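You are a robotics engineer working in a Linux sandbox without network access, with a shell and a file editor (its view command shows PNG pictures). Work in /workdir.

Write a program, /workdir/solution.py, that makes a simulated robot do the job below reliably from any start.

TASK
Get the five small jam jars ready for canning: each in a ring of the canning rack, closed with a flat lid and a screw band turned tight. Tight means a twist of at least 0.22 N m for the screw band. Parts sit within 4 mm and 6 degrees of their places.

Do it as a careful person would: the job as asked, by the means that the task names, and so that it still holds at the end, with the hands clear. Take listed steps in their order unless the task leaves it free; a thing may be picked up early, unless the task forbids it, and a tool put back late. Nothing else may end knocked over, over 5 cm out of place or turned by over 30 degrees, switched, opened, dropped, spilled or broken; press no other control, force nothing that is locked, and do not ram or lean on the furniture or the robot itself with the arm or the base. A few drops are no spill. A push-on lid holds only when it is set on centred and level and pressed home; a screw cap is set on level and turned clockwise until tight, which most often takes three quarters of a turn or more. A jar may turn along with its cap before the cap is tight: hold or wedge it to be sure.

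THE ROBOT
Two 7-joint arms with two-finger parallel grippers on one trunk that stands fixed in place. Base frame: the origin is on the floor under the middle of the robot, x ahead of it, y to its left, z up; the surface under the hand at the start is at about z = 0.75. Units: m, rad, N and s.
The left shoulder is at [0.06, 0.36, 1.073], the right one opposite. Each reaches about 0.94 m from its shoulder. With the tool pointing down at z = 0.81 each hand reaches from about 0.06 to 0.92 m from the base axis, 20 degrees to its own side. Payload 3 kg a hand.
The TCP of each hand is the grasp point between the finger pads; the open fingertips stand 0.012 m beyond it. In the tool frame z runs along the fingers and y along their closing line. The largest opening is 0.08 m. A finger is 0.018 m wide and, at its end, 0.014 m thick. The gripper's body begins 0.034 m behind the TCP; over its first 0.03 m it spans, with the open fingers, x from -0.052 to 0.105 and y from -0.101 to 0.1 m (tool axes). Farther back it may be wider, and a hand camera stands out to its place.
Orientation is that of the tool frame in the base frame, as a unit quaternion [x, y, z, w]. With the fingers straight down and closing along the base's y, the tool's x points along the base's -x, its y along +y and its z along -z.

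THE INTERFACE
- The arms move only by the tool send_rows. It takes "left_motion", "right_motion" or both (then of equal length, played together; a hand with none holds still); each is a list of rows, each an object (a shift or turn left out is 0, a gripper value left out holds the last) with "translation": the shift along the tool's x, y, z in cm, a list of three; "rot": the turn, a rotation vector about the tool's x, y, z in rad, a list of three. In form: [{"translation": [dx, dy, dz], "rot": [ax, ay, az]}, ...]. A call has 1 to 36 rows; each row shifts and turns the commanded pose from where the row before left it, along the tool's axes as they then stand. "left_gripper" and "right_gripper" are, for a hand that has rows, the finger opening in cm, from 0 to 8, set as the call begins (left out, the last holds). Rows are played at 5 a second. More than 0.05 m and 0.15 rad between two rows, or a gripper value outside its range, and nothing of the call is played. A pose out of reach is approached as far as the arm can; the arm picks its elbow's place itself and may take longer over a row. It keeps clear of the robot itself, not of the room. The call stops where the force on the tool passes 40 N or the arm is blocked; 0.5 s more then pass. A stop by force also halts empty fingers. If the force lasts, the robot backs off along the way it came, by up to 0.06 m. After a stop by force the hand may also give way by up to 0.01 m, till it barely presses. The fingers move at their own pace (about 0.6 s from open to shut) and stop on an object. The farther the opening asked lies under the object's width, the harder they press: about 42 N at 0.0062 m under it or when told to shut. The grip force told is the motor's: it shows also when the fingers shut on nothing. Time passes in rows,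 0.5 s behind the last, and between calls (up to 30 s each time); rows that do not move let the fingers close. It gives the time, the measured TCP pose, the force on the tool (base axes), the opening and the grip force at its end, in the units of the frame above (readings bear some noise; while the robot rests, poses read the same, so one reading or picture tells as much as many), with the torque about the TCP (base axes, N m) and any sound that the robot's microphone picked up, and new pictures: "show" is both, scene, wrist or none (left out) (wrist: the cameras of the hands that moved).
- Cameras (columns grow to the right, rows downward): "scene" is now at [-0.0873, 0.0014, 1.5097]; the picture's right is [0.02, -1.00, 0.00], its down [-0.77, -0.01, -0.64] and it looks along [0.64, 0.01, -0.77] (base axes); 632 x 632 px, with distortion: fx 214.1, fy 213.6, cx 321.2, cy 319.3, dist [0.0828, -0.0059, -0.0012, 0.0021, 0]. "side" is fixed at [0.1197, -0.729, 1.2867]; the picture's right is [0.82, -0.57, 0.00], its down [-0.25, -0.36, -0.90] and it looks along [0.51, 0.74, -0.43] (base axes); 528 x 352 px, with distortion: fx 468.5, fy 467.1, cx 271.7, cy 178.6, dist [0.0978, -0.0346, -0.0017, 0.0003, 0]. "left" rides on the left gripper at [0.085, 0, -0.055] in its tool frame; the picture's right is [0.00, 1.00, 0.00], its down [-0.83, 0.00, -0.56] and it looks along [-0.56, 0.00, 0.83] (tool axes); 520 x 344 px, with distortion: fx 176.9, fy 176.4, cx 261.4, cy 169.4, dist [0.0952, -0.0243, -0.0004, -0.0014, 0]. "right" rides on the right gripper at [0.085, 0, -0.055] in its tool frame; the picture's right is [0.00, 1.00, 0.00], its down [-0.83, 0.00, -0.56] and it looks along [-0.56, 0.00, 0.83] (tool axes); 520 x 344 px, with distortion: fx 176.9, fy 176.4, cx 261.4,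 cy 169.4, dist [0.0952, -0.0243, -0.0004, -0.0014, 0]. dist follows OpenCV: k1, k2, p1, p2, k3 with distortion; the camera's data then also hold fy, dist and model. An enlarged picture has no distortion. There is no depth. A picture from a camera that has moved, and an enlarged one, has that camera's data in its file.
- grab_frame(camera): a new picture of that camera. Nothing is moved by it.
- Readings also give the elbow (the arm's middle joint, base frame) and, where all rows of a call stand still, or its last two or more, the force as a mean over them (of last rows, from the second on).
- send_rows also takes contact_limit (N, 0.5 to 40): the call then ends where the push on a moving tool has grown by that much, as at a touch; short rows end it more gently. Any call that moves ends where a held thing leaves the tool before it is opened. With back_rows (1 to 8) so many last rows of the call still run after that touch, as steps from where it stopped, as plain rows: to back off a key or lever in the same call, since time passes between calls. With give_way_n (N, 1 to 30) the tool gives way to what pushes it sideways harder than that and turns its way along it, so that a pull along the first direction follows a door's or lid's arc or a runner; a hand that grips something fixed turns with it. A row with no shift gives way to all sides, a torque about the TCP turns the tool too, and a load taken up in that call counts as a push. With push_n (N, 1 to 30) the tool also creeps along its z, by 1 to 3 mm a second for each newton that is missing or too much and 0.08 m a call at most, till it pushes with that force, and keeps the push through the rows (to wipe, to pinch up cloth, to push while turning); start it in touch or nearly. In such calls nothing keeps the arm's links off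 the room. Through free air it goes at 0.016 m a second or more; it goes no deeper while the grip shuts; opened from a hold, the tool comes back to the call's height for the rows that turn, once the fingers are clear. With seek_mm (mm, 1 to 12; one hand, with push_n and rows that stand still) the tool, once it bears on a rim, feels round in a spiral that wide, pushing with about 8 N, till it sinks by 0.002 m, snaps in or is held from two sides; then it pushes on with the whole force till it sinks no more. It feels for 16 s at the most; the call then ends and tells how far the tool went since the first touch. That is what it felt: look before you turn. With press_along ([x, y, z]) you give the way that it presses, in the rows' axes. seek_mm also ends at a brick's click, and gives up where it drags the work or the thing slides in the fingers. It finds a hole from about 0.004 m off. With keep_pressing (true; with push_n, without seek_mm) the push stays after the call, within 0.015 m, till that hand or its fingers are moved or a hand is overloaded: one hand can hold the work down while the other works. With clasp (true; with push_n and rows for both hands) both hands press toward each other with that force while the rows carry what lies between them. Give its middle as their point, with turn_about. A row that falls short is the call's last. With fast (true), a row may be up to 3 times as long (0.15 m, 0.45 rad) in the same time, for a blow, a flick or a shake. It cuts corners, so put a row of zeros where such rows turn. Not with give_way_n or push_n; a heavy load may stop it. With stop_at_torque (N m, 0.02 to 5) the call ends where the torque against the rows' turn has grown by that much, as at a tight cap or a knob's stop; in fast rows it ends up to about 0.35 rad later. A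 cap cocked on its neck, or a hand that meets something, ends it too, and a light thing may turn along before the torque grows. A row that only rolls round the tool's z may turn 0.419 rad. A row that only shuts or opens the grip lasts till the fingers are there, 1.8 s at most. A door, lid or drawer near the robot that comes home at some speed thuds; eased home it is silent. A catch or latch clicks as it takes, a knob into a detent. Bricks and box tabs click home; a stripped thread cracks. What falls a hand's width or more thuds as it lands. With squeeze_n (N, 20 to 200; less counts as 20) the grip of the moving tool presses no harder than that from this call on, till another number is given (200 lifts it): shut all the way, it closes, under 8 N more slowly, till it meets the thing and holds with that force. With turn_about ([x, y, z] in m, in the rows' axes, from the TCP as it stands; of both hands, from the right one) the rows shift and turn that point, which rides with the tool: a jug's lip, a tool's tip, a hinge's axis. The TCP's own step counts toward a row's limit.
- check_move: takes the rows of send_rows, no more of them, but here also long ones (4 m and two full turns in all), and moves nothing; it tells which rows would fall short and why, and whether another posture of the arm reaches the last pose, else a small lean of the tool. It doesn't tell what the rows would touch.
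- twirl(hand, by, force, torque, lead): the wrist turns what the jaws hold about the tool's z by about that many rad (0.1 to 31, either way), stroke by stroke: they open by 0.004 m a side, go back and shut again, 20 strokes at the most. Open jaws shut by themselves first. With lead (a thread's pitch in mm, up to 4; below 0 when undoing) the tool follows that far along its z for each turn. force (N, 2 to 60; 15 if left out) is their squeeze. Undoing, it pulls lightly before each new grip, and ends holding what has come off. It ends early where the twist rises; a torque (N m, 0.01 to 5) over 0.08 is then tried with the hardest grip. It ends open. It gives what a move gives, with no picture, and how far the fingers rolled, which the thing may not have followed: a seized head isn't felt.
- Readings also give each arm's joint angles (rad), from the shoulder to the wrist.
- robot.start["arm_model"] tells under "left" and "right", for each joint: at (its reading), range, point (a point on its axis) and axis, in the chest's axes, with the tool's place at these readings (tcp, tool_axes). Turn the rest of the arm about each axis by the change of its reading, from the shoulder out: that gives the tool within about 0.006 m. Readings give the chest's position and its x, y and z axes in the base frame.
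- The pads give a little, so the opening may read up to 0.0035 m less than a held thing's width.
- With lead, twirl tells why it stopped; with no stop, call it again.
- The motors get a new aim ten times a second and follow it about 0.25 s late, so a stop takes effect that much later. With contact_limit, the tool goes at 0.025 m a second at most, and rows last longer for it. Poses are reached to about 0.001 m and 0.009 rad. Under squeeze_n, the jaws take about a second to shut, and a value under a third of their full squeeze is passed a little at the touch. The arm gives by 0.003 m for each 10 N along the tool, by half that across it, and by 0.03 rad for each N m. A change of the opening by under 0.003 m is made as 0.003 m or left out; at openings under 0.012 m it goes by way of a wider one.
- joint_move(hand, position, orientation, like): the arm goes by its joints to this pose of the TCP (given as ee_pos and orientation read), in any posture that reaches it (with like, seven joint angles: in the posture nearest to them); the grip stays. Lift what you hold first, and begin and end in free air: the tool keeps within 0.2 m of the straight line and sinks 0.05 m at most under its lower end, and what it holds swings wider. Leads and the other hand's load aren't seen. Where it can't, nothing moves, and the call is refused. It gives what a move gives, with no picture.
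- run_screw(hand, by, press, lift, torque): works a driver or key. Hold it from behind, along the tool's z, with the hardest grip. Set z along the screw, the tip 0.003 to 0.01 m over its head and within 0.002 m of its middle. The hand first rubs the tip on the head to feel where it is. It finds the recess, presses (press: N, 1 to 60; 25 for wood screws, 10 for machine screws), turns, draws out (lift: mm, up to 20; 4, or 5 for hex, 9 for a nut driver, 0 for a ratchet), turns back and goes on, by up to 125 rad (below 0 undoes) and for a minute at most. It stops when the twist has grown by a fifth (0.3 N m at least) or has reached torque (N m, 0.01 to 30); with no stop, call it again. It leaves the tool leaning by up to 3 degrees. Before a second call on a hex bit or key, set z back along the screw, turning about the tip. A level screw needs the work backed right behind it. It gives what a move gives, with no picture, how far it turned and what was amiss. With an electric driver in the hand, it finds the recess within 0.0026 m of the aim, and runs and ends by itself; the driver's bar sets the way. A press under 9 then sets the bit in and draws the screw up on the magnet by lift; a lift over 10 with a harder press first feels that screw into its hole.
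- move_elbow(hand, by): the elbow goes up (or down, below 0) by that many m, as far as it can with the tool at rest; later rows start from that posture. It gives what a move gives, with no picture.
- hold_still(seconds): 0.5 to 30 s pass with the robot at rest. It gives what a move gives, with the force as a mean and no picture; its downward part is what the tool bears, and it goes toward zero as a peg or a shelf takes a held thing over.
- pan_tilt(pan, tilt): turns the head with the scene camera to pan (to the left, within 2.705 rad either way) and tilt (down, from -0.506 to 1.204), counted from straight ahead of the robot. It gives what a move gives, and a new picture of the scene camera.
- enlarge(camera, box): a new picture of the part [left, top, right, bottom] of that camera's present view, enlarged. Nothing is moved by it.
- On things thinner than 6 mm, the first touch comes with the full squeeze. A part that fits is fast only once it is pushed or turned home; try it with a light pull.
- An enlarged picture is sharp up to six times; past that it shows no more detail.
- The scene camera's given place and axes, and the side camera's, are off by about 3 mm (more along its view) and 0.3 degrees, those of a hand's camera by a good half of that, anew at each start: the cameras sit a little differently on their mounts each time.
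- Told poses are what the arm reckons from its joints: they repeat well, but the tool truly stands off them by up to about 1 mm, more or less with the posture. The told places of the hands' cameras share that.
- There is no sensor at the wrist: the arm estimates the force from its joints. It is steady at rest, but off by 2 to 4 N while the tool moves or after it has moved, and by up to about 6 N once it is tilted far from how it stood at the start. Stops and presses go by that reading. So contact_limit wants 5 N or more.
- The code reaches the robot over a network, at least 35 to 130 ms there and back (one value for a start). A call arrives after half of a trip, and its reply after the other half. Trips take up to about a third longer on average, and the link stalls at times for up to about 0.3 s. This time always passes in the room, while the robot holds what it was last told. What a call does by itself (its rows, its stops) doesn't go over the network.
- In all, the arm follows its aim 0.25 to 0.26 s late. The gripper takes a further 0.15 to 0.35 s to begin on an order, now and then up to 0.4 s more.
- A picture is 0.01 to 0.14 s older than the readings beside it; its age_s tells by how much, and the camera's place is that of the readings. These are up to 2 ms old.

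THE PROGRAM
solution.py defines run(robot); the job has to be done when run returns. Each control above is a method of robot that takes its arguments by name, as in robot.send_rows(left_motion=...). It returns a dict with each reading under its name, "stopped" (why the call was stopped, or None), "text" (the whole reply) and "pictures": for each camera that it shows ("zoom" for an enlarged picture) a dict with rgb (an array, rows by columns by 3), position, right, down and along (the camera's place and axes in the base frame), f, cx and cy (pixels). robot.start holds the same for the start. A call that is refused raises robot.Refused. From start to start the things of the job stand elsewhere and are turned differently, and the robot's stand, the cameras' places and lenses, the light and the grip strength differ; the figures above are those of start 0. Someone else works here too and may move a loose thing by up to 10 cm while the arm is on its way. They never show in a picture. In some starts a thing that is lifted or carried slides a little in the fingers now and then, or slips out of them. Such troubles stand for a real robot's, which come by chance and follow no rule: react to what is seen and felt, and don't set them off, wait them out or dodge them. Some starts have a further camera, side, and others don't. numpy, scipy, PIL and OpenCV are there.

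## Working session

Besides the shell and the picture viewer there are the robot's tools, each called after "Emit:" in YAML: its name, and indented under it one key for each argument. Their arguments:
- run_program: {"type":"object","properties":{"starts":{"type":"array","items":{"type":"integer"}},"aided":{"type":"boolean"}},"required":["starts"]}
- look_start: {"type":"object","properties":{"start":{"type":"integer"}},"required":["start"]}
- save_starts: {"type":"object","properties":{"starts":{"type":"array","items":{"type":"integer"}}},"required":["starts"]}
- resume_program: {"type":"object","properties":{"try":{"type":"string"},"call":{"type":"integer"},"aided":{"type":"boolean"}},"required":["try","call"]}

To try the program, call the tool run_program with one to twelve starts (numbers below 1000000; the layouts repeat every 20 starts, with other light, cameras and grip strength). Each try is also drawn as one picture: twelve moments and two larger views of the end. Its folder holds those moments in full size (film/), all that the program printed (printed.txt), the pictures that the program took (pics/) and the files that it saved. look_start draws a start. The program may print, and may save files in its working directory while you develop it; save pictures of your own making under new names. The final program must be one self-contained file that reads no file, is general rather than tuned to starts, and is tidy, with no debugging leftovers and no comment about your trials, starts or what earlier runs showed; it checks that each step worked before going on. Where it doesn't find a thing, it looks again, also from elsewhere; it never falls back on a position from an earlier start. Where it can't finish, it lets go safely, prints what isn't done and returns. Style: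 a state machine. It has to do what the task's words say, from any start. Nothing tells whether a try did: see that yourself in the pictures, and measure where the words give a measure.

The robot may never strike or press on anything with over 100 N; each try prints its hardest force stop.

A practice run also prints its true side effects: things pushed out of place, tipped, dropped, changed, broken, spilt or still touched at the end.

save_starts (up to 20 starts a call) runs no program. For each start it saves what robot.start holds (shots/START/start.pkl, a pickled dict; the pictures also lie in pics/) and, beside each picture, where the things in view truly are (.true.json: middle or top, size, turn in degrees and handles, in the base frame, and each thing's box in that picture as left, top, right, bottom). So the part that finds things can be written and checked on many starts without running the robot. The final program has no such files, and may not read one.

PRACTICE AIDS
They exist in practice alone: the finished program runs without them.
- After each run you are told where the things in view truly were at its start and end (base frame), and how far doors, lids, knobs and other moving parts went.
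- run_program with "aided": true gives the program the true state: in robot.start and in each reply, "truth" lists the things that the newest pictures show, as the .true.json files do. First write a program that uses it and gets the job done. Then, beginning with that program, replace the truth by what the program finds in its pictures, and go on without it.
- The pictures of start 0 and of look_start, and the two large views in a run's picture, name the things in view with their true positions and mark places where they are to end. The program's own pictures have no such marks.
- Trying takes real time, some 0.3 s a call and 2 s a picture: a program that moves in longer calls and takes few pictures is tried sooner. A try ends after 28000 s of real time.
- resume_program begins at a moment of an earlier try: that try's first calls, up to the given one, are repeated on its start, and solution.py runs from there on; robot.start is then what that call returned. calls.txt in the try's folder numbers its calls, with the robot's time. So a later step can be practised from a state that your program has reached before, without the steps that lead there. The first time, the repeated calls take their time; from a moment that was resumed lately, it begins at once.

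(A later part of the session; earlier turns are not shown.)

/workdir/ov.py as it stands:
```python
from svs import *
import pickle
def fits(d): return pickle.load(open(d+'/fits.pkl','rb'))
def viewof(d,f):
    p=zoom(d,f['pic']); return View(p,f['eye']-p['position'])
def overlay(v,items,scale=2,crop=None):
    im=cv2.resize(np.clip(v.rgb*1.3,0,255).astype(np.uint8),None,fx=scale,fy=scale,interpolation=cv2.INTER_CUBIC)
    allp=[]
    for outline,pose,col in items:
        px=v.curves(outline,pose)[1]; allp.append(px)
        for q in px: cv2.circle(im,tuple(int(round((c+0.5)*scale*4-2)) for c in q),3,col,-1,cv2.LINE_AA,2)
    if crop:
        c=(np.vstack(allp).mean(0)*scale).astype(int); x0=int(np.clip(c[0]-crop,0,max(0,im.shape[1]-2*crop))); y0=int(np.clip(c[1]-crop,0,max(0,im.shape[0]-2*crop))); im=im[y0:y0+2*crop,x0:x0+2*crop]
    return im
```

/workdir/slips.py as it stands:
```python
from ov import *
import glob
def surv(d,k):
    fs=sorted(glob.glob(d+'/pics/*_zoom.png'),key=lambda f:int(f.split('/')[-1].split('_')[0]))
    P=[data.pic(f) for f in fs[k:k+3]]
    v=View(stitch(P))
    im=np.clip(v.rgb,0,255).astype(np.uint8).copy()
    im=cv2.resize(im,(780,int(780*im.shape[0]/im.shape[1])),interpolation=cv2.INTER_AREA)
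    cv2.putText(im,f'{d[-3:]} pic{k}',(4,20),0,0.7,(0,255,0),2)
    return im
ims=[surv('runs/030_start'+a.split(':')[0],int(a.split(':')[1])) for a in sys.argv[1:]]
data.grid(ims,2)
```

View /workdir/v/end.png

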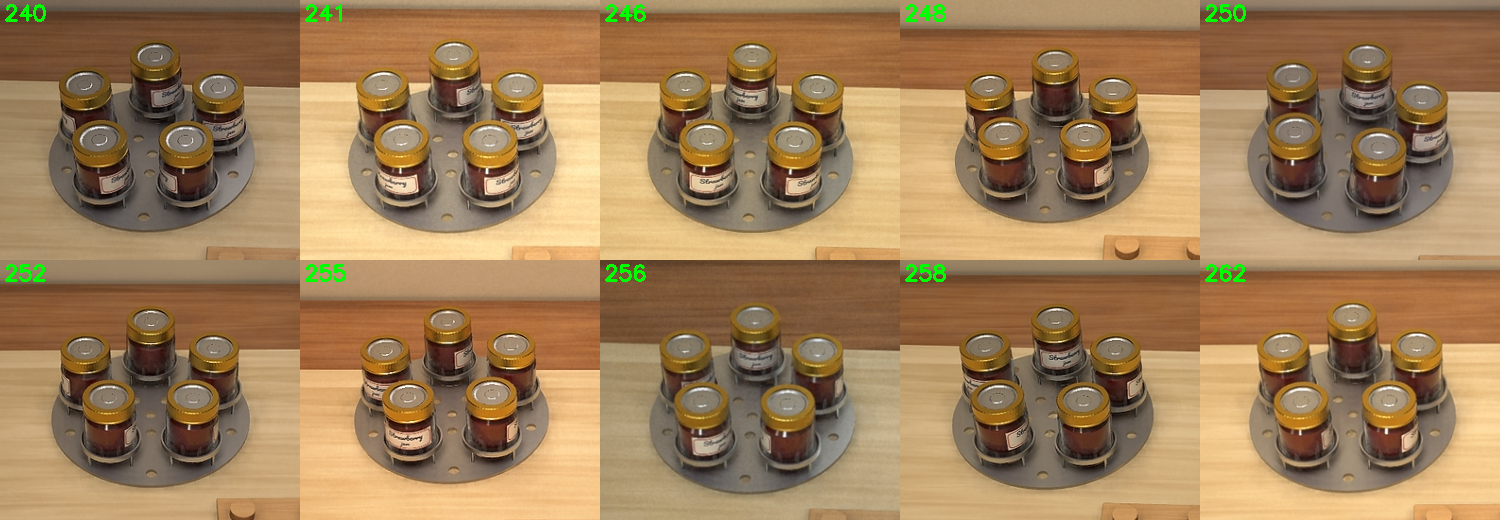

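```bash
cd /workdir; sed -i 's#runs/030_start#runs/032_start#' slips.py; python3 slips.py 240:15 240:60 258:76 262:35 262:47 256:91; cmp solution.py good_032.py && echo final-ok
```

```text
final-ok
```

View /workdir/v/a.png

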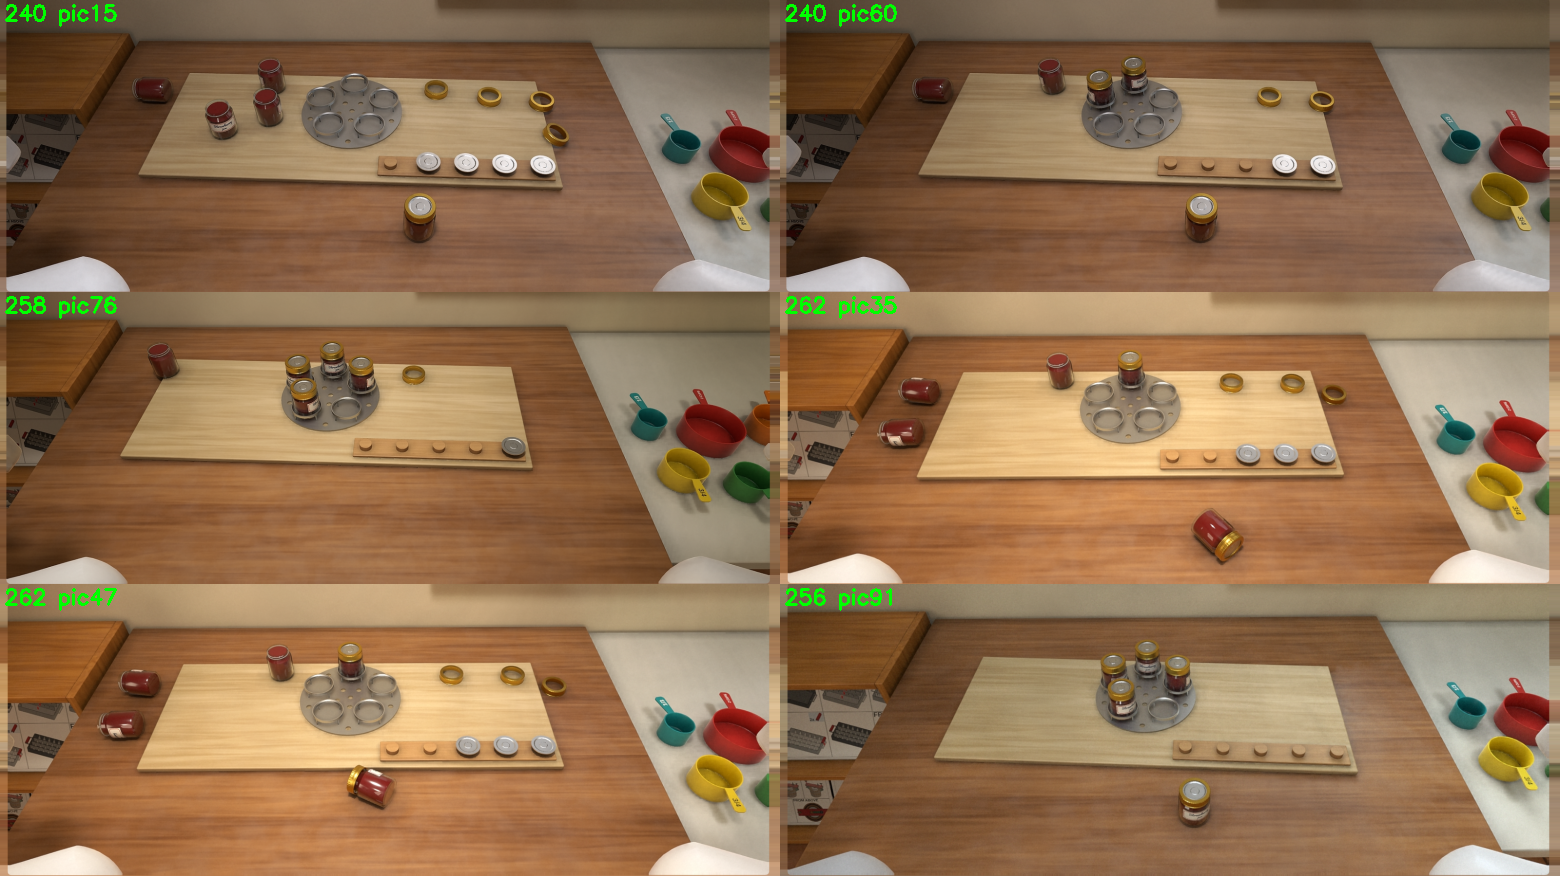

